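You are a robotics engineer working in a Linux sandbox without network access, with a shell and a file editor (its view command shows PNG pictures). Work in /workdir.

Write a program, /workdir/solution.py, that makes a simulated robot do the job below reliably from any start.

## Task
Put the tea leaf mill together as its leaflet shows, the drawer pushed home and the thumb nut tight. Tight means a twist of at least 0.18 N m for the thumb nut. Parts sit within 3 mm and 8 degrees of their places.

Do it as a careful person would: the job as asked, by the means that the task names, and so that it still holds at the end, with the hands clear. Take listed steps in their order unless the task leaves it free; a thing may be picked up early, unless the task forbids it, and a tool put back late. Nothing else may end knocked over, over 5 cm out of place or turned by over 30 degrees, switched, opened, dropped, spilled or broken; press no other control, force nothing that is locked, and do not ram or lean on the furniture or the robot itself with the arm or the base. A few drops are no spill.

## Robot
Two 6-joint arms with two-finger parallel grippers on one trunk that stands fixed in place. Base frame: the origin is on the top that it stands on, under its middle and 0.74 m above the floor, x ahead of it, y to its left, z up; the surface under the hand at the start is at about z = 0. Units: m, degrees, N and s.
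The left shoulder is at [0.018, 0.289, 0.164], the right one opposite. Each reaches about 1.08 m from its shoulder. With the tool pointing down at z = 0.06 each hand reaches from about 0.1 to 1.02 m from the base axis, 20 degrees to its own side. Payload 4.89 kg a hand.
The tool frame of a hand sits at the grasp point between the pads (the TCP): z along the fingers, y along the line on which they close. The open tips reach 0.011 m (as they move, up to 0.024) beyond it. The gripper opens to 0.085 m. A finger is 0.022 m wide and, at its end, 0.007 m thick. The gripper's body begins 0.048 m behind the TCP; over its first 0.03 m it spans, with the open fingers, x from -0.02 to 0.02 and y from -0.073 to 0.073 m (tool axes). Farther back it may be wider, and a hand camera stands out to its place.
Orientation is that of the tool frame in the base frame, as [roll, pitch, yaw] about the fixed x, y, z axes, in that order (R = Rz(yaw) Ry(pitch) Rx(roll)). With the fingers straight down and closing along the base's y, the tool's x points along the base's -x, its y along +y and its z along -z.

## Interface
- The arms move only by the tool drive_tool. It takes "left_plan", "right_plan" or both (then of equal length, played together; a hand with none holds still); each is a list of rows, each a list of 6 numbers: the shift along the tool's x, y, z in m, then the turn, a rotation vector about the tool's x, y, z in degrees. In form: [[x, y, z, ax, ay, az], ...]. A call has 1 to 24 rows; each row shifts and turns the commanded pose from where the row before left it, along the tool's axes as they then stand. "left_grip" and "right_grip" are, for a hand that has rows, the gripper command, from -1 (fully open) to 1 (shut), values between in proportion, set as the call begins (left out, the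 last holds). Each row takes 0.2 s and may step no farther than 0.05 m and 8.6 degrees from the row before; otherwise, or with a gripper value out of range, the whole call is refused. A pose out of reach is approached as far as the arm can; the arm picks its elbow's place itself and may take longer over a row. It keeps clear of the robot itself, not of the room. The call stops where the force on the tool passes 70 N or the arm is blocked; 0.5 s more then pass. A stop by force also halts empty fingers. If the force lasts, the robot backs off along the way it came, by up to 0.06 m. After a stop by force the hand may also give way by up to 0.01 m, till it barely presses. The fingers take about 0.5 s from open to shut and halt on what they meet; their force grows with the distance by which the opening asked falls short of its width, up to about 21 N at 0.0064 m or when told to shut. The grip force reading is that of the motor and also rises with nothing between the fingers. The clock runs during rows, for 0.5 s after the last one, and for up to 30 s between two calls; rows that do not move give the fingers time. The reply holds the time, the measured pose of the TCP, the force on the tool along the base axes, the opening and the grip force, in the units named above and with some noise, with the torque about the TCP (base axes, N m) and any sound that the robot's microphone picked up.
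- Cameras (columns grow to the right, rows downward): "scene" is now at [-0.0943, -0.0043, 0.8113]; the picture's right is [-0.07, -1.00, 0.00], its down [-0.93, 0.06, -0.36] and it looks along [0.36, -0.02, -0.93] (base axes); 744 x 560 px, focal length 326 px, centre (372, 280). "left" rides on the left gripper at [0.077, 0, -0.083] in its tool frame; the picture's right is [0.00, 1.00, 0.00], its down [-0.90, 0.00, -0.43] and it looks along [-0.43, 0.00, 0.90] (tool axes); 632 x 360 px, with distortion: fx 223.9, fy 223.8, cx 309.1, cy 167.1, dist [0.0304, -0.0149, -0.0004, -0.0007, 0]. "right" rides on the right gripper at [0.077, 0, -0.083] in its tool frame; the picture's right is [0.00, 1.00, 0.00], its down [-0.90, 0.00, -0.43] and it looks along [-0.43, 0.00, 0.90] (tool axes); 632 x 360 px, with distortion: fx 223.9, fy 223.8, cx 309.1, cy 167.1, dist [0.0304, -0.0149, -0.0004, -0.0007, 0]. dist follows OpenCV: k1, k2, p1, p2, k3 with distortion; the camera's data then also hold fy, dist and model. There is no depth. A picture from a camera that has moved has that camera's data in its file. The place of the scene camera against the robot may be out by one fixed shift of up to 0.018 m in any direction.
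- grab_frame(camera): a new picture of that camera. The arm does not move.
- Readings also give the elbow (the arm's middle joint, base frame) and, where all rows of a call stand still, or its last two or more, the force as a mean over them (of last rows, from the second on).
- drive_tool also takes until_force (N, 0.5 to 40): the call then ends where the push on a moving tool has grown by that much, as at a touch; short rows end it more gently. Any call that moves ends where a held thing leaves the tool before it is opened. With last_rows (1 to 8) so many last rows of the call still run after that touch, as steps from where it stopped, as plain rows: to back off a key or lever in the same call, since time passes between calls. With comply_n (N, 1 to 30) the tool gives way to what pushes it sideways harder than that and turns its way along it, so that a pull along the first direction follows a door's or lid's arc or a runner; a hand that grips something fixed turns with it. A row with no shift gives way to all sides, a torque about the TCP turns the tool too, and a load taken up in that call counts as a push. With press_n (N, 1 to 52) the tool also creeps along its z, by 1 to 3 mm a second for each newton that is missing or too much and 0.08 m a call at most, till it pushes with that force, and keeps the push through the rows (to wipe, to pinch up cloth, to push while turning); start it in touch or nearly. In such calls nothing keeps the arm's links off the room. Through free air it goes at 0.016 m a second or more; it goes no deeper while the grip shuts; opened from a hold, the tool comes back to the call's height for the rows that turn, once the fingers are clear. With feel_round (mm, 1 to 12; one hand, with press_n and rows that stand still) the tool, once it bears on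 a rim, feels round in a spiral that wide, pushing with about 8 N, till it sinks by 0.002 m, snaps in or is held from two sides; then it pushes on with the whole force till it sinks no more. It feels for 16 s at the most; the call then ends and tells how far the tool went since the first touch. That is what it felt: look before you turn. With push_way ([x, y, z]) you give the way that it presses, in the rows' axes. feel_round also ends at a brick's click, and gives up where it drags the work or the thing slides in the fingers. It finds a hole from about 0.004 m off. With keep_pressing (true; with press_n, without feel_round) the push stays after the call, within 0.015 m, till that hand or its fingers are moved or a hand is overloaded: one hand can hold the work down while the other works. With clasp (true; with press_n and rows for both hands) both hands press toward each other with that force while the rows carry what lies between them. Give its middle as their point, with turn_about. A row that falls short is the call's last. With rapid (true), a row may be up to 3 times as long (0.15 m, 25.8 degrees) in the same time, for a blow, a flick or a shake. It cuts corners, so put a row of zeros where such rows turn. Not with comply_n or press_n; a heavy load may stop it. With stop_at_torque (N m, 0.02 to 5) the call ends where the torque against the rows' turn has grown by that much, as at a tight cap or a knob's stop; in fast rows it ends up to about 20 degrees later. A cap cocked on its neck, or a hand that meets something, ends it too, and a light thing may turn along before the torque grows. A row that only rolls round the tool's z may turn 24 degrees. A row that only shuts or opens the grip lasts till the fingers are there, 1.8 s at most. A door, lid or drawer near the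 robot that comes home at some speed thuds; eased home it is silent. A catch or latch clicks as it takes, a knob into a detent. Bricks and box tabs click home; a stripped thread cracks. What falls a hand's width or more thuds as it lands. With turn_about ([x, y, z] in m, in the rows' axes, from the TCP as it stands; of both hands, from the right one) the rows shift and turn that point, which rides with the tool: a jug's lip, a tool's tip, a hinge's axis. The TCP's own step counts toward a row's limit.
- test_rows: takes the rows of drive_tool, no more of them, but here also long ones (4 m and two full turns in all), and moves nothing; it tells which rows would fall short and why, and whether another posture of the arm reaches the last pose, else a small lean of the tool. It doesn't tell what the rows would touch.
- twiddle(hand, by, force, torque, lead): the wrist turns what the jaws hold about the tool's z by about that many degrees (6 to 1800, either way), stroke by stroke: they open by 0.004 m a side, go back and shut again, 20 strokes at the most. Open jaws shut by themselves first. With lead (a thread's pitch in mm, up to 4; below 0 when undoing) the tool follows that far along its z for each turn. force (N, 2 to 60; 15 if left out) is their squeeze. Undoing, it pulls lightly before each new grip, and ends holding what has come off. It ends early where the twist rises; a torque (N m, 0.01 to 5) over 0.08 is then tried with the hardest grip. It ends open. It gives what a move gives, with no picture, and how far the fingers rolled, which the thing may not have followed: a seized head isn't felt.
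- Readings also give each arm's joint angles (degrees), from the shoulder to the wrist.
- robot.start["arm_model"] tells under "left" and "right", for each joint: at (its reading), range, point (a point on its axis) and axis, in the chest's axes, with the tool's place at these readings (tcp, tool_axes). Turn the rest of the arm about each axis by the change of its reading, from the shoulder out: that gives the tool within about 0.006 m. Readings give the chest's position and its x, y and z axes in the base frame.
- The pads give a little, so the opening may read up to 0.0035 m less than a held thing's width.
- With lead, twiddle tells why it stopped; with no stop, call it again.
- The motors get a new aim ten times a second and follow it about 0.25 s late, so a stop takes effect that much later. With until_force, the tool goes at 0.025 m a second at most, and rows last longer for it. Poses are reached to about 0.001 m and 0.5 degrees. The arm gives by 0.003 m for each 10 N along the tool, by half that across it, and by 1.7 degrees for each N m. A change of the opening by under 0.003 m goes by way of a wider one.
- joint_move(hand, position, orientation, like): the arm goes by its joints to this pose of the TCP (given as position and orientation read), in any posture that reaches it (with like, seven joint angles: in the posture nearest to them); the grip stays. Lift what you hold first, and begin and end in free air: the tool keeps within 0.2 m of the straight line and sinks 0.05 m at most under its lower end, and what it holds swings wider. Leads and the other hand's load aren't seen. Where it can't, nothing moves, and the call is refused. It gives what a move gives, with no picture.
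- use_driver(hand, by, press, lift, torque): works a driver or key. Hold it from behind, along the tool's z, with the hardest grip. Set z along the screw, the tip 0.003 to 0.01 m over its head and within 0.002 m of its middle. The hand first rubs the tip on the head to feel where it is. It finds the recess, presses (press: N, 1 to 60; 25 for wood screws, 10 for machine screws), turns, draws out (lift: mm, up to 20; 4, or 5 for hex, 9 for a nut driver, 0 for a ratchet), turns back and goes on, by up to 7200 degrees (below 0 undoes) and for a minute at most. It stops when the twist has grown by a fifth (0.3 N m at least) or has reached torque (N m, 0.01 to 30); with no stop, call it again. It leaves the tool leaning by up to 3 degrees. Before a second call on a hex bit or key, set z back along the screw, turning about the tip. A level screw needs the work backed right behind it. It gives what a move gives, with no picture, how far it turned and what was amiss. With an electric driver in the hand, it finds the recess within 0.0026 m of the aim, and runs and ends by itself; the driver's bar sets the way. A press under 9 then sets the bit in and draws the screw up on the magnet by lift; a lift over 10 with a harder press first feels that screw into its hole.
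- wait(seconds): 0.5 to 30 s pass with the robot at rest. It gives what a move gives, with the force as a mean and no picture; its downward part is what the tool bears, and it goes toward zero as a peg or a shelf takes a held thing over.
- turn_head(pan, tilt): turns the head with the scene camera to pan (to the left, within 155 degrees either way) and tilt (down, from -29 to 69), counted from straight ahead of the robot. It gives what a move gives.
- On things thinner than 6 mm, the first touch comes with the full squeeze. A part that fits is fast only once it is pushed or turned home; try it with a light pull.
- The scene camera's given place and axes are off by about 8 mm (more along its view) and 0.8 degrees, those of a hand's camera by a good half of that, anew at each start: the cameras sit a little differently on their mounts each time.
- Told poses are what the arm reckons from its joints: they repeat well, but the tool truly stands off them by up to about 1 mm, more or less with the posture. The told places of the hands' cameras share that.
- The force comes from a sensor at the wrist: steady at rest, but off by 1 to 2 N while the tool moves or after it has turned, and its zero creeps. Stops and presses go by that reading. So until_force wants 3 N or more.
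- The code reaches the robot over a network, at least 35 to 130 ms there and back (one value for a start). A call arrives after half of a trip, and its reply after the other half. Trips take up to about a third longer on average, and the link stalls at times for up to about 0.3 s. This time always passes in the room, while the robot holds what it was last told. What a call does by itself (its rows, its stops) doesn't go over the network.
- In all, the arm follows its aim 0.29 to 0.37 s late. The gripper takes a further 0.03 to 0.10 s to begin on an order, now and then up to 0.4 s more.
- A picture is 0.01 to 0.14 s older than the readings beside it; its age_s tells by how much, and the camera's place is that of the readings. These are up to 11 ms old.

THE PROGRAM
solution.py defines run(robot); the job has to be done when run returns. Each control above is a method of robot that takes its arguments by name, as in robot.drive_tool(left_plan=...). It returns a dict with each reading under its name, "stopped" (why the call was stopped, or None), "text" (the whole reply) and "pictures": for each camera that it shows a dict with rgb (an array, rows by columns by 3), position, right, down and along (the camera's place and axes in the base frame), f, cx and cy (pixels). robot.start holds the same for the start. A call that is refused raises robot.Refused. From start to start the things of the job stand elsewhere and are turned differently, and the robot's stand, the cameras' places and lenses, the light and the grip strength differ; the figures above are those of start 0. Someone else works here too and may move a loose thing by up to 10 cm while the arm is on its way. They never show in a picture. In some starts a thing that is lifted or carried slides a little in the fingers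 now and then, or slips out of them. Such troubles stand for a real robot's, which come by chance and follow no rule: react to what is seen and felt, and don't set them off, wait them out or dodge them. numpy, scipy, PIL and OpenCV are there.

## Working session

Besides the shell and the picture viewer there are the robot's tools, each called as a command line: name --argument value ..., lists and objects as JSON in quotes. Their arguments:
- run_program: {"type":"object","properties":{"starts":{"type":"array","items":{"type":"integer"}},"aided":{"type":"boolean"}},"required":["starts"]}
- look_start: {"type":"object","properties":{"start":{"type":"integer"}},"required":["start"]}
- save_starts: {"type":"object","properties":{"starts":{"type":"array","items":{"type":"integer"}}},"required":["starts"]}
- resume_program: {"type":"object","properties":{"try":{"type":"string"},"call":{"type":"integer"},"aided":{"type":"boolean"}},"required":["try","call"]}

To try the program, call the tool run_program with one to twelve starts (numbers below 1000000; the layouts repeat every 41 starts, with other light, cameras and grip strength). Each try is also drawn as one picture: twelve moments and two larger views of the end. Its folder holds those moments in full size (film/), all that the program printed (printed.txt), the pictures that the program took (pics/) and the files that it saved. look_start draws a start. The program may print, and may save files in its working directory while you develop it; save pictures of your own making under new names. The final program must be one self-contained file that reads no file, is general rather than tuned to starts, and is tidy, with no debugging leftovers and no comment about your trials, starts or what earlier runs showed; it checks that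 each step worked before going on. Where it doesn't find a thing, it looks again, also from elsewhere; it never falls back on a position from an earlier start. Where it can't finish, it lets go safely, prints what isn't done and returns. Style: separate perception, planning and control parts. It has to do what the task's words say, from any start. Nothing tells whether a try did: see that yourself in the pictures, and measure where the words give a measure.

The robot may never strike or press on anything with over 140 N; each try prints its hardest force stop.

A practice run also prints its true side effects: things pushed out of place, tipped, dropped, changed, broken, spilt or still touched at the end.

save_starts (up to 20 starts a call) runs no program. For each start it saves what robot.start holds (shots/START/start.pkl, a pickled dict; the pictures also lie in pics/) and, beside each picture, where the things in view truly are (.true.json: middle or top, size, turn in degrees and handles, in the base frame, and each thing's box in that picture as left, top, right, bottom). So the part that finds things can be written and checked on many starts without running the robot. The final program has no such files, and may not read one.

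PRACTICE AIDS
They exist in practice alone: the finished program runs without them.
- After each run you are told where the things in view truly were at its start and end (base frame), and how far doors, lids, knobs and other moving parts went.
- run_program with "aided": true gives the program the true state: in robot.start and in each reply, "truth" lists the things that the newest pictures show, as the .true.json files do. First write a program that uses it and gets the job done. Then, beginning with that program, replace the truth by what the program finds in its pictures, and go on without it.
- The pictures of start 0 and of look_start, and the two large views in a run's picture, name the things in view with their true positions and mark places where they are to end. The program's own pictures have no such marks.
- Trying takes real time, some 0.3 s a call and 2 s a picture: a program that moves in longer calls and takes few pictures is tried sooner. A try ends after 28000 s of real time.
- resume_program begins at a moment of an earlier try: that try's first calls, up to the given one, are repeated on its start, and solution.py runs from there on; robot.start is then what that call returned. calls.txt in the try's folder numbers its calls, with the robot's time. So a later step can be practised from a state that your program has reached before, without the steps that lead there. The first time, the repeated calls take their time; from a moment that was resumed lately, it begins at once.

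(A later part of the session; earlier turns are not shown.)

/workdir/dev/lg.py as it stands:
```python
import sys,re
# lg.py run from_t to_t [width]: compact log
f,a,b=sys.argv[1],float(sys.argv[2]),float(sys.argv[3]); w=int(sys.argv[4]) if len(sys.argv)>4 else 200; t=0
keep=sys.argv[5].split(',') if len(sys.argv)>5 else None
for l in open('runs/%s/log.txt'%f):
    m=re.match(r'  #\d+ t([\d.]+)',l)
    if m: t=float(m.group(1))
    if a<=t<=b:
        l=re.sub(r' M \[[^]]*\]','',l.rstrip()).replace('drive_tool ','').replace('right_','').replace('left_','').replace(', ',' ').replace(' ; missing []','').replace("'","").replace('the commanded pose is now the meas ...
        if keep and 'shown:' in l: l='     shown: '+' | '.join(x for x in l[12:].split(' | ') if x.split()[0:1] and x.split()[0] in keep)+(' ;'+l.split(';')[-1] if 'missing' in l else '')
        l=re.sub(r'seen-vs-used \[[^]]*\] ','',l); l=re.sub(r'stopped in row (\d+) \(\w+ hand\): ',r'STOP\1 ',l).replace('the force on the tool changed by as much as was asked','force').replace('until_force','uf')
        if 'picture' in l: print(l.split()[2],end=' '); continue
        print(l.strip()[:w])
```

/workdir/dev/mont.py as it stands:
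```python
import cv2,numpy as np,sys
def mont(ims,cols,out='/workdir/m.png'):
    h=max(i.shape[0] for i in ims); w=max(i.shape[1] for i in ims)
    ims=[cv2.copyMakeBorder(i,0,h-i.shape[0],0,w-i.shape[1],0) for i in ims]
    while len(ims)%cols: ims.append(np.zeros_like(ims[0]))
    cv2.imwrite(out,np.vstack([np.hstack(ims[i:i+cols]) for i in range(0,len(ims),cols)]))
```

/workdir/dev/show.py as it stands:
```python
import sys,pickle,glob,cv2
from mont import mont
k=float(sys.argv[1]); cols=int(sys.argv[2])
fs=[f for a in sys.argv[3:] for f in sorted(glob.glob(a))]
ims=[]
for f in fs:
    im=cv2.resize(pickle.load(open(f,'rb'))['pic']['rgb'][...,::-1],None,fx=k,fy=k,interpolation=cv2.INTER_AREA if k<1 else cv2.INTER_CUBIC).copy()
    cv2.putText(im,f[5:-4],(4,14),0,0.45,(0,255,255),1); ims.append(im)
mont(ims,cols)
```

```bash
cd /workdir; rm -f m.png; python3 dev/show.py 0.8 2 runs/018_start17/v048.pkl runs/018_start17/v049.pkl runs/018_start26/v01[2-5].pkl;  python3 dev/lg.py 018_start17 400 800 170 base,lid,crank,nut | grep -v "^#.* rows  \[" | cut -c1-210
```

```text
#212 t403.9 r 20 rows {uf: 10} [204.3 -53.0 136.5 0.4 -30.5] F [-0.2 0.4 -0.1] o 0.0568 STOP20 force; the commanded pose now lies on the rows line as far along as the too
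v062 load:  s0.86 n264 change [0.8 -0.1 -7.2 0.0 1.6 0.0] true-used [-1.0 0.2 -0.8] tilt 0
shown: base c0.68 s0.82 v0.3 e[0.7 1.1] y0.4 | nut c0.87 s0.95 v0.9 e[1.2 1.0]
#214 t405.8 r 2 rows {grip: -0.74} [205.3 -52.4 136.5 0.4 -30.5] F [-0.5 0.4 -0.2] o 0.0744
>> check copper hopper
v063 shown: base c0.48 s0.88 v1.0 e[0.3 1.2] y0.2
seat: copper hopper s0.84 n146 [-0.1 -0.1 2.4 -0.0 -0.0 0.1] true [0.3 1.4 0.0 0.0 0.0 136.0] tilt 0
>> take right [404.0 -368.0 38.0 150.0 0.0] score 0.015 hopper lid
#219 t418.1 r 2 rows {grip: -0.11} [404.5 -368.5 223.8 149.9 0.2] F [-5.1 2.3 -0.8] o 0.0472
v064 shown: lid c0.94 s0.98 v1.0 e[0.5 0.7] | crank c0.89 s0.91 v0.5 e[1.8 -1.8] y2.0 | nut c0.98 s0.94 v1.0 e[-0.2 0.6]
#221 t423.8 r 24 rows {uf: 5.0} [405.0 -368.0 111.3 149.9 0.2] F [-0.1 -1.1 0.0] o 0.0472
#222 t424.9 r 2 rows {uf: 5.0} [403.7 -368.7 107.9 149.9 -0.5] F [0.0 0.2 -0.3] o 0.0472
#223 t426.6 r 5 rows {uf: 5.0} [403.4 -367.7 88.1 150.4 0.3] F [-0.4 -0.1 -0.1] o 0.0472
v065 shown: lid c0.94 s0.91 v1.0 e[0.1 0.7] | nut c0.89 s0.98 v0.9 e[-0.7 0.6]
#225 t430.2 r 12 rows {uf: 5.0} [402.8 -368.6 36.9 149.9 -0.1] F [-0.4 0.1 0.1] o 0.0472
#226 t431.7 r 3 rows {grip: 1.0} [402.8 -368.6 37.1 149.9 -0.1] F [-0.3 0.0 0.0] o 0.024
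v066 load: FIRST s0.91 n190 change [0.0 0.0 0.0 0.0 0.0 0.0] true-used [0.2 -0.2 -0.0] tilt 0
shown:
>> put_on right [202.0 -53.0 162.0 150.0 -0.0] score 0.015 hopper lid
v067 load:  s0.86 n154 change [-0.0 -0.1 -0.2 -0.1 0.6 -0.0] true-used [0.1 -0.2 -0.1] tilt 0
shown: base c0.54 s0.81 v0.8 e[1.0 0.7] y0.5
#235 t446.4 r 6 rows {uf: 5.0} [202.5 -53.1 216.3 149.9 -0.5] F [0.3 -0.2 0.0] o 0.024
v068 load:  s0.91 n160 change [-0.1 -0.3 -0.3 0.2 0.2 -0.0] true-used [0.4 -0.4 0.1] tilt 0
shown: base c0.56 s0.81 v0.7 e[0.7 0.7] y0.4
#238 t451.6 r 12 rows {uf: 10} [202.0 -52.9 162.0 149.9 -0.0] F [-4.5 -2.4 4.9] o 0.024
#239 t453.3 r 2 rows {grip: 0.08} [202.0 -52.9 161.9 149.9 -0.0] F [0.0 0.1 -0.4] o 0.0388
>> check hopper lid
v069 shown: base c0.62 s0.89 v1.0 e[0.1 1.5] y0.1
seat: hopper lid s0.88 n134 [0.1 -0.2 0.2 -0.0 0.0 0.0] true [0.8 0.6 0.0 0.0 0.0 -82.0] tilt 0
>> take right [309.0 -225.0 26.0 33.0 0.0] score 0.014 mill crank
#244 t462.5 r 2 rows {grip: -0.04} [309.3 -224.1 225.4 33.0 -0.1] F [3.9 -1.1 0.4] o 0.044
v070 shown: base c0.67 s0.87 v1.0 e[-0.1 1.0] y0.5 | crank c0.92 s0.97 v1.0 e[0.9 -0.4] y0.6
#246 t468.5 r 24 rows {uf: 5.0} [307.6 -222.0 105.1 32.0 -0.2] F [-0.3 -0.3 0.2] o 0.044
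#247 t469.8 r 3 rows {uf: 5.0} [308.0 -222.7 96.2 31.5 0.3] F [-0.1 0.4 -0.2] o 0.044
#248 t471.7 r 6 rows {uf: 5.0} [307.1 -223.1 76.4 31.5 -0.2] F [0.3 0.0 0.2] o 0.044
v071 shown: base c0.60 s0.75 v0.6 e[0.3 4.3] y0.3 | crank c0.74 s0.97 v1.0 e[1.4 0.3] y0.4 | nut c0.95 s0.99 v1.0 e[1.3 0.3]
#250 t475.7 r 12 rows {uf: 5.0} [308.0 -223.0 25.6 31.5 -0.2] F [0.1 0.3 0.2] o 0.044
#251 t477.3 r 3 rows {grip: 1.0} [308.0 -223.0 25.5 31.5 0.2] F [-0.4 -0.3 0.0] o 0.02
v072 load: FIRST s0.87 n111 change [0.0 0.0 0.0 0.0 0.0 0.0] true-used [-1.6 -0.0 0.0] tilt 0
shown: nut c0.84 s0.94 v0.9 e[1.3 0.9]
PRINT Setback: STOP1 the held thing left the tool;
>> get_clear
#256 t487.2 r 24 rows {uf: 12} [308.0 -222.4 216.2 31.5 -0.1] F [-0.4 0.0 -0.7] o 0.0
#257 t488.4 r 3 rows {uf: 12} [307.7 -222.5 225.7 31.5 -0.1] F [1.0 0.4 0.5] o 0.0
>> seek mill crank
v073 shown: base c0.67 s0.87 v1.0 e[0.1 0.5] y0.5 | crank c0.94 s0.90 v1.0 e[0.7 0.3] y-0.4 | nut c0.96 s1.00 v1.0 e[0.7 0.4]
>> take right [292.0 -227.0 26.0 48.0 0.0] score 0.015 mill crank
#261 t494.8 r 2 rows {grip: -0.04} [292.0 -227.1 224.6 47.8 0.1] F [-0.5 0.3 -0.1] o 0.0444
v074 shown: base c0.67 s0.85 v1.0 e[0.0 1.1] y0.5 | crank c0.95 s0.98 v1.0 e[0.9 0.3] y-0.1
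#263 t500.8 r 24 rows {uf: 5.0} [292.3 -227.0 107.3 47.8 0.1] F [0.1 0.6 0.3] o 0.0444
#264 t502.2 r 4 rows {uf: 5.0} [292.1 -227.0 96.6 47.8 0.1] F [-0.1 -0.4 0.0] o 0.0444
#265 t504.1 r 6 rows {uf: 5.0} [292.6 -226.8 75.9 47.8 0.1] F [-0.7 0.0 0.1] o 0.0444
v075 shown: base c0.64 s0.82 v0.6 e[-0.9 5.7] y0.3 | crank c0.80 s0.99 v1.0 e[1.2 0.8] y-0.2 | nut c0.88 s0.96 v1.0 e[1.4 0.6]
#267 t507.4 r 11 rows {uf: 5.0} [292.7 -226.9 25.3 47.8 -0.3] F [0.2 0.1 0.5] o 0.0444
#268 t509.1 r 3 rows {grip: 1.0} [292.7 -226.9 25.3 47.8 -0.3] F [-0.1 0.4 0.2] o 0.02
v076 load: FIRST s0.99 n114 change [0.0 0.0 0.0 0.0 0.0 0.0] true-used [-1.4 -0.6 0.0] tilt 0
shown: base c0.78 s0.68 v0.3 e[-1.8 5.8] y1.7 | nut c0.87 s0.92 v1.0 e[1.1 0.9]
PRINT Setback: STOP5 the held thing left the tool;
>> get_clear
#272 t519.0 r 24 rows {uf: 12} [291.5 -225.9 216.0 47.8 0.2] F [-0.4 0.3 0.1] o 0.0
#273 t520.2 r 3 rows {uf: 12} [292.9 -226.1 224.6 47.8 0.2] F [-0.5 0.2 0.5] o 0.0
>> seek mill crank
v077 shown: base c0.68 s0.87 v1.0 e[-0.0 0.8] y0.4 | crank c0.93 s0.93 v1.0 e[0.4 0.8] y0.1 | nut c0.99 s0.96 v1.0 e[0.5 0.4]
>> take right [290.0 -228.0 26.0 45.0 0.0] score 0.015 mill crank
#277 t527.0 r 2 rows {grip: -0.04} [289.5 -227.5 224.6 44.9 -0.1] F [0.0 0.0 0.7] o 0.0448
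v078 shown: base c0.65 s0.83 v1.0 e[-0.0 1.3] y0.3 | crank c0.95 s0.95 v1.0 e[0.8 0.8] y0.3
#279 t533.0 r 24 rows {uf: 5.0} [288.9 -227.3 107.1 45.4 -0.1] F [0.1 -0.2 -0.4] o 0.0448
#280 t534.5 r 4 rows {uf: 5.0} [290.2 -227.7 96.3 45.4 -0.1] F [0.0 0.2 0.5] o 0.0448
#281 t536.4 r 6 rows {uf: 5.0} [289.4 -228.1 75.8 45.4 0.3] F [0.1 -0.1 -0.4] o 0.0448
v079 shown: base c0.61 s0.81 v0.6 e[-1.1 5.9] y0.3 | crank c0.78 s0.98 v1.0 e[0.9 1.3] y0.3 | nut c0.94 s0.98 v1.0 e[1.1 0.7]
#283 t540.2 r 11 rows {uf: 5.0} [290.3 -227.5 26.3 45.4 0.3] F [-0.3 0.4 0.2] o 0.0448
#284 t541.7 r 3 rows {grip: 1.0} [290.4 -227.4 26.6 45.4 0.1] F [-0.3 0.2 0.8] o 0.02
v080 load: FIRST s0.94 n117 change [0.0 0.0 0.0 0.0 0.0 0.0] true-used [-0.9 -1.3 -0.0] tilt 0
shown: base c0.71 s0.69 v0.3 e[-1.3 6.1] y1.6 | nut c0.87 s0.92 v1.0 e[1.4 0.9]
>> put_on right [201.0 -48.0 174.0 58.0 -0.0] score 0.015 mill crank
v081 load:  s0.96 n119 change [0.6 0.4 -0.7 -0.0 -1.7 -0.0] true-used [-1.3 -2.1 0.5] tilt 0
shown: base c0.62 s0.86 v1.0 e[0.7 1.4] y1.6
#292 t553.8 r 6 rows {uf: 5.0} [203.7 -52.3 205.5 57.6 -2.0] F [0.4 -0.8 -0.3] o 0.02
v082 load:  s0.96 n119 change [1.6 0.5 -2.0 -0.0 -2.5 0.4] true-used [-1.4 -1.7 -0.9] tilt 2
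shown: base c0.62 s0.83 v0.9 e[0.1 0.8] y0.4
#294 t555.5 r 2 rows {uf: 5.0} [201.8 -53.3 207.1 56.1 -2.5] F [0.4 0.1 -0.7] o 0.02
v083 load:  s0.90 n117 change [0.2 -0.0 0.4 -0.0 -2.0 0.3] true-used [-0.5 -1.0 -3.9] tilt 2
shown: base c0.61 s0.87 v0.9 e[0.4 0.8] y0.4
#296 t557.0 r 2 rows {uf: 5.0} [203.7 -52.1 203.7 56.1 -2.1] F [-0.4 -0.5 -0.6] o 0.02
v084 load:  s0.91 n117 change [0.1 0.1 0.3 -0.0 -2.1 0.4] true-used [-0.5 -1.2 -3.5] tilt 2
shown: base c0.61 s0.84 v0.9 e[0.4 1.0] y0.4
#299 t560.6 r 7 rows {uf: 10} [203.3 -52.2 174.2 55.6 -1.9] F [-0.8 -0.4 5.2] o 0.02
#300 t562.3 r 2 rows {grip: 0.15} [203.3 -52.1 174.2 55.6 -1.9] F [-0.2 0.1 -0.4] o 0.0364
>> check mill crank
v085 shown: base c0.63 s0.84 v1.0 e[0.3 1.1] y0.1
seat: mill crank s0.86 n161 [-0.2 -0.0 1.9 0.0 3.1 -2.3] true [1.8 0.5 -9.0 0.0 0.0 0.0] tilt 8
>> take right [317.0 -354.0 29.0 150.0 0.0] score 0.011 thumb nut
#305 t572.0 r 2 rows {grip: -0.23} [317.6 -354.4 225.5 150.2 0.1] F [-3.4 1.5 -0.9] o 0.0524
v086 shown: nut c0.97 s0.86 v1.0 e[0.6 1.3]
#307 t577.8 r 24 rows {uf: 5.0} [317.6 -353.7 108.0 149.7 -0.1] F [0.4 -0.3 0.6] o 0.0524
#308 t579.1 r 3 rows {uf: 5.0} [316.6 -354.4 98.2 150.3 -0.0] F [0.0 -0.5 0.0] o 0.0524
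#309 t580.8 r 5 rows {uf: 5.0} [316.2 -353.4 78.9 149.8 -0.0] F [0.1 0.5 0.0] o 0.0524
v087 shown: nut c0.95 s0.91 v1.0 e[-0.6 1.3]
#311 t584.2 r 12 rows {uf: 5.0} [316.0 -354.3 28.5 149.8 0.2] F [0.1 -0.2 0.3] o 0.0524
#312 t585.8 r 3 rows {grip: 1.0} [316.0 -354.3 28.5 149.8 0.2] F [0.2 0.0 0.3] o 0.0276
v088 load: FIRST s0.97 n67 change [0.0 0.0 0.0 0.0 0.0 0.0] true-used [0.8 0.0 -0.0] tilt 1
shown:
>> put_on right [202.0 -53.0 187.0 49.0 0.0] score 0.014 thumb nut
v089 load:  s0.95 n66 change [-0.7 -0.6 0.3 0.3 -0.9 0.0] true-used [-0.1 -1.3 -0.7] tilt 2
shown: base c0.62 s0.79 v1.0 e[0.4 0.5] y0.4
#320 t599.0 r 5 rows {uf: 5.0} [202.0 -55.3 206.1 48.9 0.7] F [-0.4 -0.2 -0.2] o 0.0276
v090 load:  s0.94 n68 change [-0.9 -0.6 0.2 0.3 -1.0 0.0] true-used [-0.2 -1.5 -0.8] tilt 1
shown: base c0.64 s0.81 v0.9 e[-0.1 0.6] y0.5
#323 t601.8 r 4 rows {uf: 5} [201.9 -55.1 198.3 48.9 0.7] F [-0.6 0.8 -0.2] o 0.0276 STOP3 force; the commanded pose now lies on the rows line as far along as the tool go
v091 load:  s0.97 n69 change [-0.8 -0.5 0.0 0.5 -1.1 0.0] true-used [-0.1 -1.6 -0.8] tilt 1
shown: base c0.64 s0.80 v0.9 e[0.1 0.8] y0.5
#325 t610.1 r 2 rows {press_n: 8 feel_round: 3} [201.5 -53.4 192.3 49.0 0.6] F [2.7 -0.8 0.0] o 0.0272 STOP2 it sank and bears again or is held from two sides;  {the righ
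TEXT t: 610.1 | the right tool went since the first touch: [-0.0003 0.0009 -0.0048] | STOP2 it sank and bears again or is held from two sides;
>> tighten
#326 t673.0 twiddle r 0 rows {by: 1800 force: 15 torque: 0.25 lead: 1.0} [200.9 -53.8 189.0 -100.9 -0.8] F [6.8 -2.5 0.8] o 0.0416  {fingers rolled: 1050.0 strokes: 7}
TEXT t: 673.0 | fingers rolled: 1050.0 | strokes: 7
#327 t732.4 twiddle r 0 rows {by: 1800 force: 15 torque: 0.25 lead: 1.0} [200.6 -54.2 186.2 -101.2 -1.1] F [7.2 -2.7 0.8] o 0.0416  {fingers rolled: 900.0 strokes: 6}
TEXT t: 732.4 | fingers rolled: 900.0 | strokes: 6
#328 t766.2 twiddle r 0 rows {by: 1800 force: 15 torque: 0.25 lead: 1.0} [200.7 -54.3 185.0 53.1 0.9] F [-0.1 -0.3 -0.5] o 0.0416 the twist at the wrist rose to the torqu
TEXT t: 766.2 | fingers rolled: 229.0 | strokes: 4 | stopped: the twist at the wrist rose to the torque asked for
#329 t767.3 r 2 rows {grip: -0.04} [200.7 -54.3 185.1 53.1 0.9] F [0.2 0.1 -0.4] o 0.0444
>> check thumb nut
v092 shown: base c0.61 s0.89 v1.0 e[0.6 0.6] y-0.1
seat: thumb nut s0.86 n56 [-0.1 -0.1 1.6 -0.0 -0.0 0.0] true [0.0 0.0 1.0 -0.0 -0.0 -166.0] tilt 0
>> check powder drawer
v093 shown: base c0.57 s0.89 v0.9 e[0.6 0.6] y-0.2
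seat: powder drawer s0.81 n52 [-0.1 -0.7 -0.0 -0.0 -0.0 -0.1] true [-0.7 0.5 0.0 0.0 0.0 0.0] tilt 0
calls 
```

View /workdir/m.png

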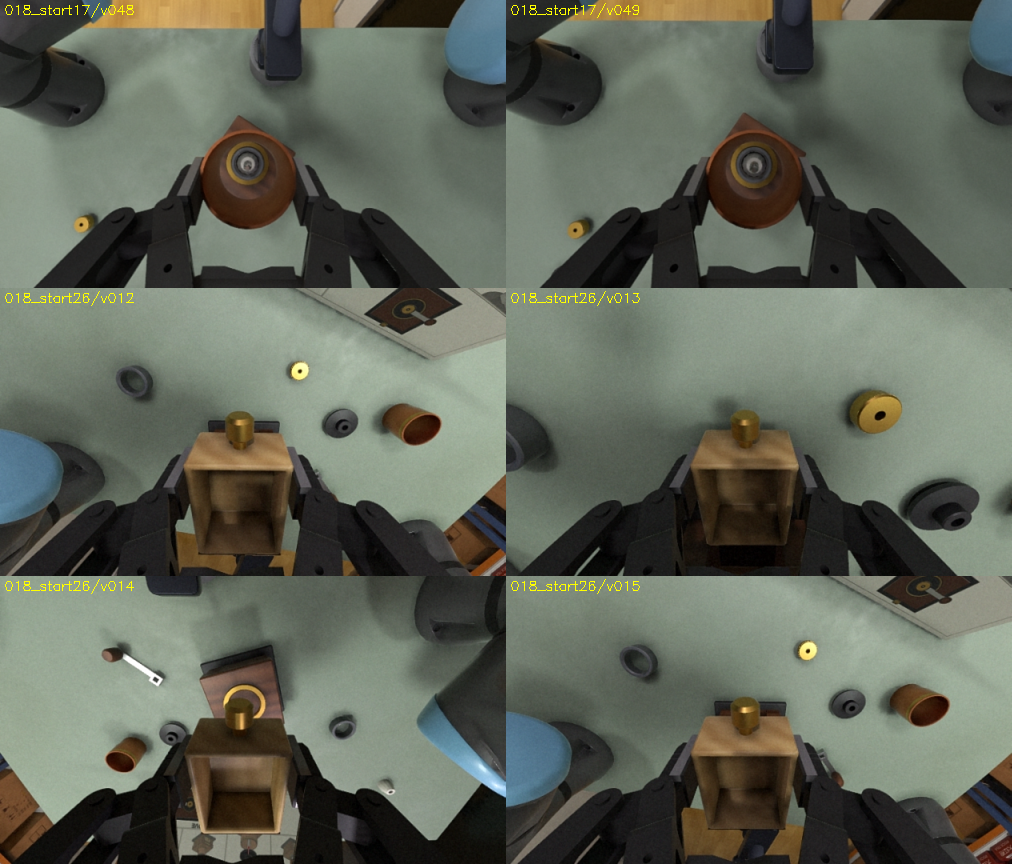

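```bash
cd /workdir; python3 dev/lg.py 018_start8 40 192 170 base,drawer | grep -v "^front" | cut -c1-200 | grep -v "24 rows {uf" | head -90
```

```text
#19 t49.7 r 11 rows  [459.4 11.6 223.3 -42.8 -32.0] F [2.1 0.4 0.7] o 0.0851
#20 t51.3 r 2 rows {grip: -0.88} [459.4 11.5 223.3 -42.8 -32.4] F [2.0 0.4 1.0] o 0.0801
v009 shown: base c0.59 s0.84 v0.8 e[0.8 -1.3] y0.6 | drawer c0.91 s0.83 v1.0 e[1.0 -0.3] y0.6
#23 t58.8 r 4 rows {uf: 5.0} [459.8 10.2 90.4 -42.3 -32.0] F [0.0 -0.4 -0.4] o 0.0801
#24 t60.7 r 6 rows {uf: 5.0} [452.1 18.8 72.5 -42.3 -32.0] F [0.0 0.2 -0.1] o 0.0801
v010 shown: drawer c0.94 s0.86 v1.0 e[1.4 -0.4] y0.6
#26 t64.3 r 11 rows {uf: 5.0} [432.6 34.6 30.2 -42.8 -32.0] F [-0.1 0.1 0.1] o 0.0801
#27 t65.8 r 3 rows {grip: 1.0} [432.7 34.5 30.5 -42.7 -31.9] F [-0.5 0.5 0.7] o 0.0563
v011 load: FIRST s0.90 n677 change [0.0 0.0 0.0 0.0 0.0 0.0] true-used [-1.0 1.0 0.0] tilt 0
shown:
#29 t67.8 r 4 rows  [433.2 36.2 40.8 -42.3 -31.9] F [-0.4 0.1 -0.4] o 0.0563
#30 t69.5 r 5 rows  [457.0 14.4 91.8 -42.3 -31.9] F [-0.4 0.1 -0.8] o 0.0563
#31 t71.9 r 7 rows  [459.2 11.0 224.7 -43.0 -32.1] F [-0.3 0.3 -0.3] o 0.0 STOP7 the held thing left the tool;  {heard: thud STOP7 the held thing left the tool; }
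PRINT Setback: STOP7 the held thing left the tool;
>> get_clear
>> seek powder drawer
#32 t74.3 r 8 rows  [366.5 55.8 256.1 -0.3 1.2] F [-2.1 -0.8 -0.8] o 0.0
v012 shown: drawer c0.79 s0.85 v1.0 e[1.1 -0.2] y0.4
>> take right [470.0 13.0 28.0 -29.0 0.0] score 0.015 powder drawer
#34 t77.5 r 5 rows  [470.3 13.7 225.0 -28.2 -0.1] F [-1.5 -0.3 -0.8] o 0.0
#35 t79.3 r 2 rows {grip: -0.88} [470.2 13.7 225.0 -28.2 -0.1] F [-1.5 -0.2 -0.7] o 0.0794
v013 shown: drawer c0.50 s0.82 v1.0 e[1.1 -0.3] y0.4
#38 t86.8 r 3 rows {uf: 5.0} [470.4 14.0 97.8 -28.7 -0.1] F [0.1 0.0 0.3] o 0.0794
#39 t88.7 r 6 rows {uf: 5.0} [470.7 13.1 77.4 -28.7 -0.1] F [-0.4 0.0 -0.1] o 0.0794
v014 shown: drawer c0.75 s0.95 v1.0 e[1.9 -0.4] y0.3
#41 t92.0 r 11 rows {uf: 5.0} [471.0 13.1 27.8 -28.7 0.3] F [0.3 -0.3 -0.5] o 0.0794
#42 t93.7 r 3 rows {grip: 1.0} [471.1 13.1 27.9 -28.7 0.4] F [0.2 0.0 -0.1] o 0.0563
v015 load: FIRST s0.78 n672 change [0.0 0.0 0.0 0.0 0.0 0.0] true-used [-1.8 0.4 0.0] tilt 0
shown:
#44 t95.4 r 3 rows  [470.8 12.7 37.0 -28.7 -0.1] F [-0.3 -0.4 -1.1] o 0.0563
#45 t97.3 r 6 rows  [471.5 12.7 97.1 -28.7 -0.1] F [-0.2 -0.3 -1.0] o 0.0563
#46 t99.5 r 7 rows  [470.6 12.5 225.5 -28.7 -0.2] F [-0.5 -0.2 -0.6] o 0.0563
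>> set_down right [414.0 -5.0 28.0 -29.0 -0.0] score 0.015 powder drawer
#47 t101.1 r 4 rows  [413.8 -4.8 224.4 -28.7 -0.1] F [0.4 0.0 -0.9] o 0.0563
v016 load:  s0.72 n664 change [-0.2 -0.9 -4.2 -4.4 -0.0 -0.0] true-used [-3.0 1.9 -1.5] tilt 4
shown: base c0.80 s0.85 v0.4 e[0.5 -1.8] y0.6
#50 t111.3 r 17 rows {uf: 4} [415.3 -5.7 30.3 -28.7 -4.2] F [-0.5 0.2 -0.3] o 0.0563
#51 t112.6 r 2 rows {grip: -0.69} [415.3 -5.7 30.3 -28.7 -4.2] F [-0.3 0.0 0.0] o 0.0724
#52 t115.2 r 9 rows  [414.4 -5.7 224.4 -28.7 -0.5] F [-0.4 -0.1 -0.5] o 0.0724
v017 shown: base c0.79 s0.90 v0.4 e[0.5 -2.4] y0.6 | drawer c0.51 s0.83 v1.0 e[1.4 -0.1] y0.5
>> take right [422.0 -9.0 31.0 -28.0 -32.0] score 0.015 powder drawer
#54 t117.8 r 5 rows  [454.6 -26.7 225.6 -28.4 -31.7] F [0.2 0.7 0.6] o 0.0724
#55 t119.1 r 2 rows {grip: -0.88} [455.4 -26.9 225.5 -28.4 -31.7] F [0.2 0.4 0.3] o 0.0805
v018 shown: base c0.52 s0.87 v1.0 e[0.1 -1.4] y0.9 | drawer c0.85 s0.86 v1.0 e[1.3 0.3] y0.5
#58 t127.3 r 6 rows {uf: 5.0} [455.0 -26.2 89.4 -28.3 -31.7] F [0.0 -0.5 0.0] o 0.0805
#59 t129.0 r 5 rows {uf: 5.0} [444.9 -21.6 73.1 -28.7 -31.9] F [0.0 -0.2 0.0] o 0.0805
v019 shown: drawer c0.86 s0.85 v1.0 e[1.3 0.2] y0.1
#61 t131.0 r 2 rows {grip: -0.88} [445.1 -21.7 73.3 -28.7 -31.9] F [-0.2 -0.1 -0.3] o 0.0805
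#62 t131.9 r 1 rows  [445.1 -21.7 73.3 -28.7 -31.9] F [0.0 -0.1 -0.3] o 0.0805
PRINT Setback: the powder drawer has moved
>> get_clear
#64 t139.8 r 8 rows {uf: 12} [445.7 -21.7 224.2 -28.8 -32.1] F [-0.1 -0.1 -0.1] o 0.0805
>> take right [357.0 -33.0 31.0 -32.0 -32.0] score 0.015 powder drawer
#65 t141.4 r 3 rows  [388.3 -52.3 225.2 -31.7 -32.2] F [0.5 0.0 0.2] o 0.0805
#66 t142.5 r 2 rows {grip: -0.88} [388.4 -52.2 225.1 -31.7 -32.2] F [0.1 0.2 0.1] o 0.0805
v020 shown: base c0.52 s0.86 v1.0 e[0.1 -1.3] y0.8 | drawer c0.88 s0.85 v1.0 e[0.6 0.1] y0.0
#69 t150.6 r 5 rows {uf: 5.0} [387.6 -52.8 89.5 -32.0 -32.0] F [-0.2 0.1 -0.1] o 0.0805
#70 t152.3 r 5 rows {uf: 5.0} [377.7 -47.3 73.4 -32.0 -31.9] F [0.5 0.0 -0.2] o 0.0805
v021 shown: base c0.75 s0.65 v0.4 e[1.0 -0.9] y0.6 | drawer c0.95 s0.87 v1.0 e[1.2 0.1] y-0.0
#72 t156.1 r 11 rows {uf: 5.0} [357.0 -32.8 30.9 -32.0 -32.0] F [-0.3 0.4 0.1] o 0.0805
#73 t158.1 r 3 rows {grip: 1.0} [357.2 -32.8 31.0 -32.1 -32.0] F [-1.0 -0.1 3.5] o 0.0563
v022 load: FIRST s0.88 n675 change [0.0 0.0 0.0 0.0 0.0 0.0] true-used [-1.6 1.2 -0.0] tilt 0
shown:
#75 t159.9 r 3 rows  [356.4 -32.6 39.5 -32.1 -31.9] F [-0.1 0.1 -0.6] o 0.0563
#76 t161.7 r 5 rows  [383.1 -49.7 90.8 -32.0 -31.8] F [-0.3 0.2 -0.8] o 0.0563
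#77 t163.8 r 7 rows  [388.3 -52.5 225.0 -32.2 -32.1] F [-0.3 0.3 -0.5] o 0.0563
>> slide_in right [65.0 -156.0 44.0 170.0 -32.0] score 0.010 powder drawer
#78 t169.3 r 23 rows  [109.6 -122.4 234.4 139.3 -28.5] F [-5.1 -0.7 -0.5] o 0.0563
#79 t171.1 r 5 rows  [22.5 -148.0 225.3 169.4 -32.1] F [-5.6 -0.5 -0.6] o 0.0563
v023 load:  s0.73 n647 change [-1.1 -0.2 -5.5 0.9 0.0 -0.0] true-used [2.1 -1.4 2.1] tilt 2
shown: base c0.52 s0.87 v0.5 e[0.6 0.3] y0.5
#81 t172.7 r 1 rows  [24.0 -148.5 225.3 169.4 -31.1] F [-5.8 -0.9 -0.9] o 0.0563
#83 t181.4 r 12 rows {uf: 5.0} [22.5 -148.3 53.3 169.8 -31.0] F [0.1 0.2 -0.6] o 0.0563
v024 load:  s0.88 n672 change [-1.8 0.1 -1.2 -1.4 -0.0 -0.0] true-used [1.3 -2.0 -2.6] tilt 3
shown: base c0.50 s0.89 v0.6 e[0.5 0.4] y0.6
#85 t183.3 r 2 rows  [21.4 -148.3 53.2 169.2 -33.4] F [0.1 0.3 -0.5] o 0.0563
#86 t184.4 r 2 rows {uf: 5.0} [20.8 -149.2 47.3 169.7 -33.4] F [0.3 -0.1 -0.5] o 0.0563
v025 load:  s0.87 n666 change [-1.8 0.1 -1.1 -1.8 -0.0 -0.0] true-used [0.6 -1.8 -0.9] tilt 1
shown: base c0.53 s0.83 v0.6 e[0.4 0.4] y0.5
#88 t186.3 r 2 rows  [26.8 -149.5 47.0 169.7 -33.8] F [-0.1 0.0 -0.4] o 0.0563
#89 t187.7 r 12 rows {uf: 3} [36.8 -150.7 46.6 169.2 -33.9] F [0.2 -0.2 -0.8] o 0.0563 STOP4 force; the commanded pose now lies on the rows line as far along as the tool 
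v026 load:  s0.83 n664 change [-1.7 0.0 -2.4 0.4 0.0 0.0] true-used [0.4 -2.3 0.7] tilt 0
shown: base c0.50 s0.87 v0.6 e[0.1 0.4] y0.5
#91 t190.2 r 5 rows {uf: 5.0} [21.1 -149.1 47.3 169.7 -33.8] F [0.3 0.2 -0.5] o 0.0563
PRINT Setback: the drawer does not go in
>> get_clear
```

```bash
cd /workdir; python3 dev/lg.py 018_start13 35 122 150 base,drawer | grep -v "24 rows {uf" | cut -c1-170 | head -48; python3 dev/lg.py 018_start13 236 256 170 base,drawer | tail -9; grep -h "MOUNT\|front" runs/018*/log.txt | uniq | cut -c1-150
```

```text
#17 t37.0 r 14 rows  [147.6 107.0 242.0 -86.6 30.7] F [-0.9 2.1 -1.6] o 0.0852
v008 shown: base c0.54 s0.82 v1.0 e[-2.4 9.3] y-179.4
MOUNT [0.6 6.8 0.6 0.2 0.0 0.4]
shown: base c0.65 s0.95 v1.0 e[-0.4 -1.1] y-179.5 | drawer c0.98 s0.84 v1.0 e[0.3 -0.5] y-0.3
shown: base c0.69 s0.86 v1.0 e[-0.8 -0.7] y-179.5 | drawer c0.99 s0.73 v0.6 e[0.1 -0.8] y-1.1
shown: base c0.69 s0.88 v1.0 e[-0.0 -1.0] y-179.6 | drawer c0.99 s0.84 v1.0 e[0.5 -0.5] y0.1
shown: base c0.60 s0.77 v1.0 e[-0.8 -0.9] y-179.7
>> find_front
front 2 [ 1:1.2/0.30 2:1.1/0.79  0:1.7/0.17]
front 2 [ 1:1.2/0.30 2:1.1/0.79  0:1.7/0.17]
front 2 [ 1:1.2/0.30 2:1.1/0.79  0:1.7/0.17]
>> turn_mill right [161.0 -10.0 225.0 -95.0 0.0] score 0.015
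#19 t53.9 r 8 rows  [160.9 -9.6 224.9 -44.9 0.0] F [-0.4 1.0 -0.9] o 0.0852
#20 t55.4 r 2 rows {grip: 0.2} [161.0 -9.6 224.8 -44.9 0.1] F [-0.4 0.9 -0.9] o 0.034
v009 shown: base c0.56 s0.82 v1.0 e[-0.9 -0.7] y0.6 | drawer c0.98 s0.87 v0.8 e[0.1 -0.3] y-0.2
#22 t60.8 r 19 rows {uf: 5.0} [160.8 -9.9 136.8 -44.9 0.1] F [-0.1 0.0 0.4] o 0.034
#23 t62.6 r 3 rows {grip: 1.0} [161.2 -9.6 137.1 -44.9 -0.4] F [1.8 2.0 0.8] o 0.01
#24 t64.2 r 4 rows  [160.6 -10.1 141.7 -44.9 0.4] F [0.0 0.0 -16.4] o 0.01
#25 t66.5 r 8 rows  [161.5 -10.0 152.0 -94.9 0.0] F [-0.3 1.0 -16.6] o 0.0096
#26 t68.7 r 7 rows  [161.6 -9.3 137.5 -95.4 0.0] F [-1.6 -1.4 -3.1] o 0.0096
#27 t71.1 r 2 rows {grip: 0.2} [161.5 -9.4 137.6 -95.4 0.1] F [-0.3 1.2 -0.1] o 0.0344
#28 t72.9 r 5 rows  [161.3 -10.5 219.8 -94.9 -0.4] F [-0.2 0.9 -0.7] o 0.0344
v010 shown: base c0.58 s0.86 v1.0 e[-0.8 -0.3] y0.0
>> find_front
front None []
#30 t78.7 r 23 rows  [120.8 -134.1 239.6 72.0 29.0] F [0.6 -2.8 1.2] o 0.0344
v011 shown: base c0.55 s0.82 v0.9 e[-0.3 1.4] y0.2 | drawer c0.98 s0.69 v0.6 e[-0.4 -1.0] y-0.1
front 0 [0:2.0/1.00]
front 0 [0:2.0/1.00]
front 0 [0:2.0/1.00]
>> take right [216.0 169.0 28.0 188.0 0.0] score 0.014 powder drawer
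#32 t84.2 r 16 rows  [216.0 169.4 223.8 187.9 -0.0] F [1.3 -4.8 1.8] o 0.0344
#33 t85.7 r 2 rows {grip: -0.88} [216.1 169.3 223.8 187.9 0.1] F [1.1 -4.8 2.0] o 0.0804
v012 shown: base c0.63 s0.88 v0.8 e[-0.5 -1.7] y0.6 | drawer c0.95 s0.76 v1.0 e[0.6 -1.0] y0.1
#36 t93.2 r 4 rows {uf: 5.0} [216.6 169.4 97.6 188.4 -0.1] F [-0.2 0.0 0.3] o 0.0804
#37 t95.0 r 5 rows {uf: 5.0} [216.8 169.1 77.4 187.9 0.1] F [-0.2 -0.1 0.0] o 0.0804
v013 shown: base c0.80 s0.72 v0.4 e[-0.4 -2.1] y0.3 | drawer c0.83 s0.84 v1.0 e[-0.1 -0.9] y-0.0
#39 t98.5 r 11 rows {uf: 5.0} [216.9 169.0 27.1 187.9 0.1] F [-0.1 0.2 -0.3] o 0.0804
#40 t100.0 r 3 rows {grip: 1.0} [217.0 169.1 27.4 187.9 -0.0] F [-0.2 0.2 0.0] o 0.0564
v014 load: FIRST s0.79 n244 change [0.0 0.0 0.0 0.0 0.0 0.0] true-used [-0.0 0.5 -0.0] tilt 0
shown:
#42 t102.0 r 4 rows  [216.0 169.5 37.7 187.9 -0.0] F [0.0 0.2 -1.1] o 0.0564
#43 t103.8 r 5 rows  [216.1 169.1 97.9 187.9 -0.0] F [-0.1 0.3 -1.3] o 0.0564
#44 t106.0 r 7 rows  [215.8 168.7 224.7 187.9 -0.2] F [0.3 0.5 -1.2] o 0.0564
>> slide_in right [137.0 -90.0 53.0 72.0 -0.0] score 0.014 powder drawer
#45 t110.0 r 16 rows  [122.8 -139.4 225.1 72.6 -0.3] F [-0.2 1.8 -1.5] o 0.0564
v015 load:  s0.91 n255 change [-0.4 -1.2 -0.3 0.0 -0.0 0.2] true-used [1.1 1.1 -0.3] tilt 1
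shown:
>> slide_in right [136.0 -90.0 52.0 72.0 3.0] score 0.014 powder drawer
#95 t243.0 r 10 rows  [118.9 -139.0 225.1 71.2 3.6] F [0.4 0.5 -0.3] o 0.0564
v030 load:  s0.53 n247 change [-0.4 -0.6 0.4 -3.0 0.0 0.6] true-used [0.8 0.6 -16.8] tilt 10
shown:
#97 t244.4 r 1 rows  [120.5 -138.0 224.6 71.2 3.1] F [0.0 0.0 0.0] o 0.0564
#98 t250.0 r 24 rows {uf: 5.0} [120.4 -138.3 107.3 71.2 3.1] F [-0.2 0.0 -0.2] o 0.0564
#99 t253.9 r 15 rows {uf: 5.0} [120.6 -137.7 41.2 71.7 3.3] F [0.3 -0.5 1.1] o 0.0564 STOP15 force; the commanded pose now lies on the rows line as far along as the tool 
PRINT Setback: the part met something on its way to the mill
>> get_clear
     MOUNT [0.6, 6.8, 0.6, 0.2, 0.0, 0.4]
>> find_front 
     front 2 ['', '1:1.2/0.30 2:1.1/0.79', '', '0:1.7/0.17']
>> find_front
     front None []
     front 0 ['0:2.0/1.00']
     MOUNT [-0.6, 0.7, -1.0, -0.6, 0.1, -0.4]
>> find_front 
     front 2 ['', '1:1.2/0.25 2:1.1/0.84', '', '0:1.2/0.14 3:1.1/0.09']
     MOUNT [4.5, 1.2, 4.5, 0.1, 0.1, -0.1]
>> find_front 
     front 1 ['', '0:1.2/0.07 3:1.2/0.19', '', '1:2.1/1.03']
     MOUNT [0.5, -4.7, 3.1, 0.2, 0.0, 0.1]
>> find_front 
     front 0 ['', '2:1.1/0.12', '', '0:1.1/1.11 3:1.3/0.15']
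```

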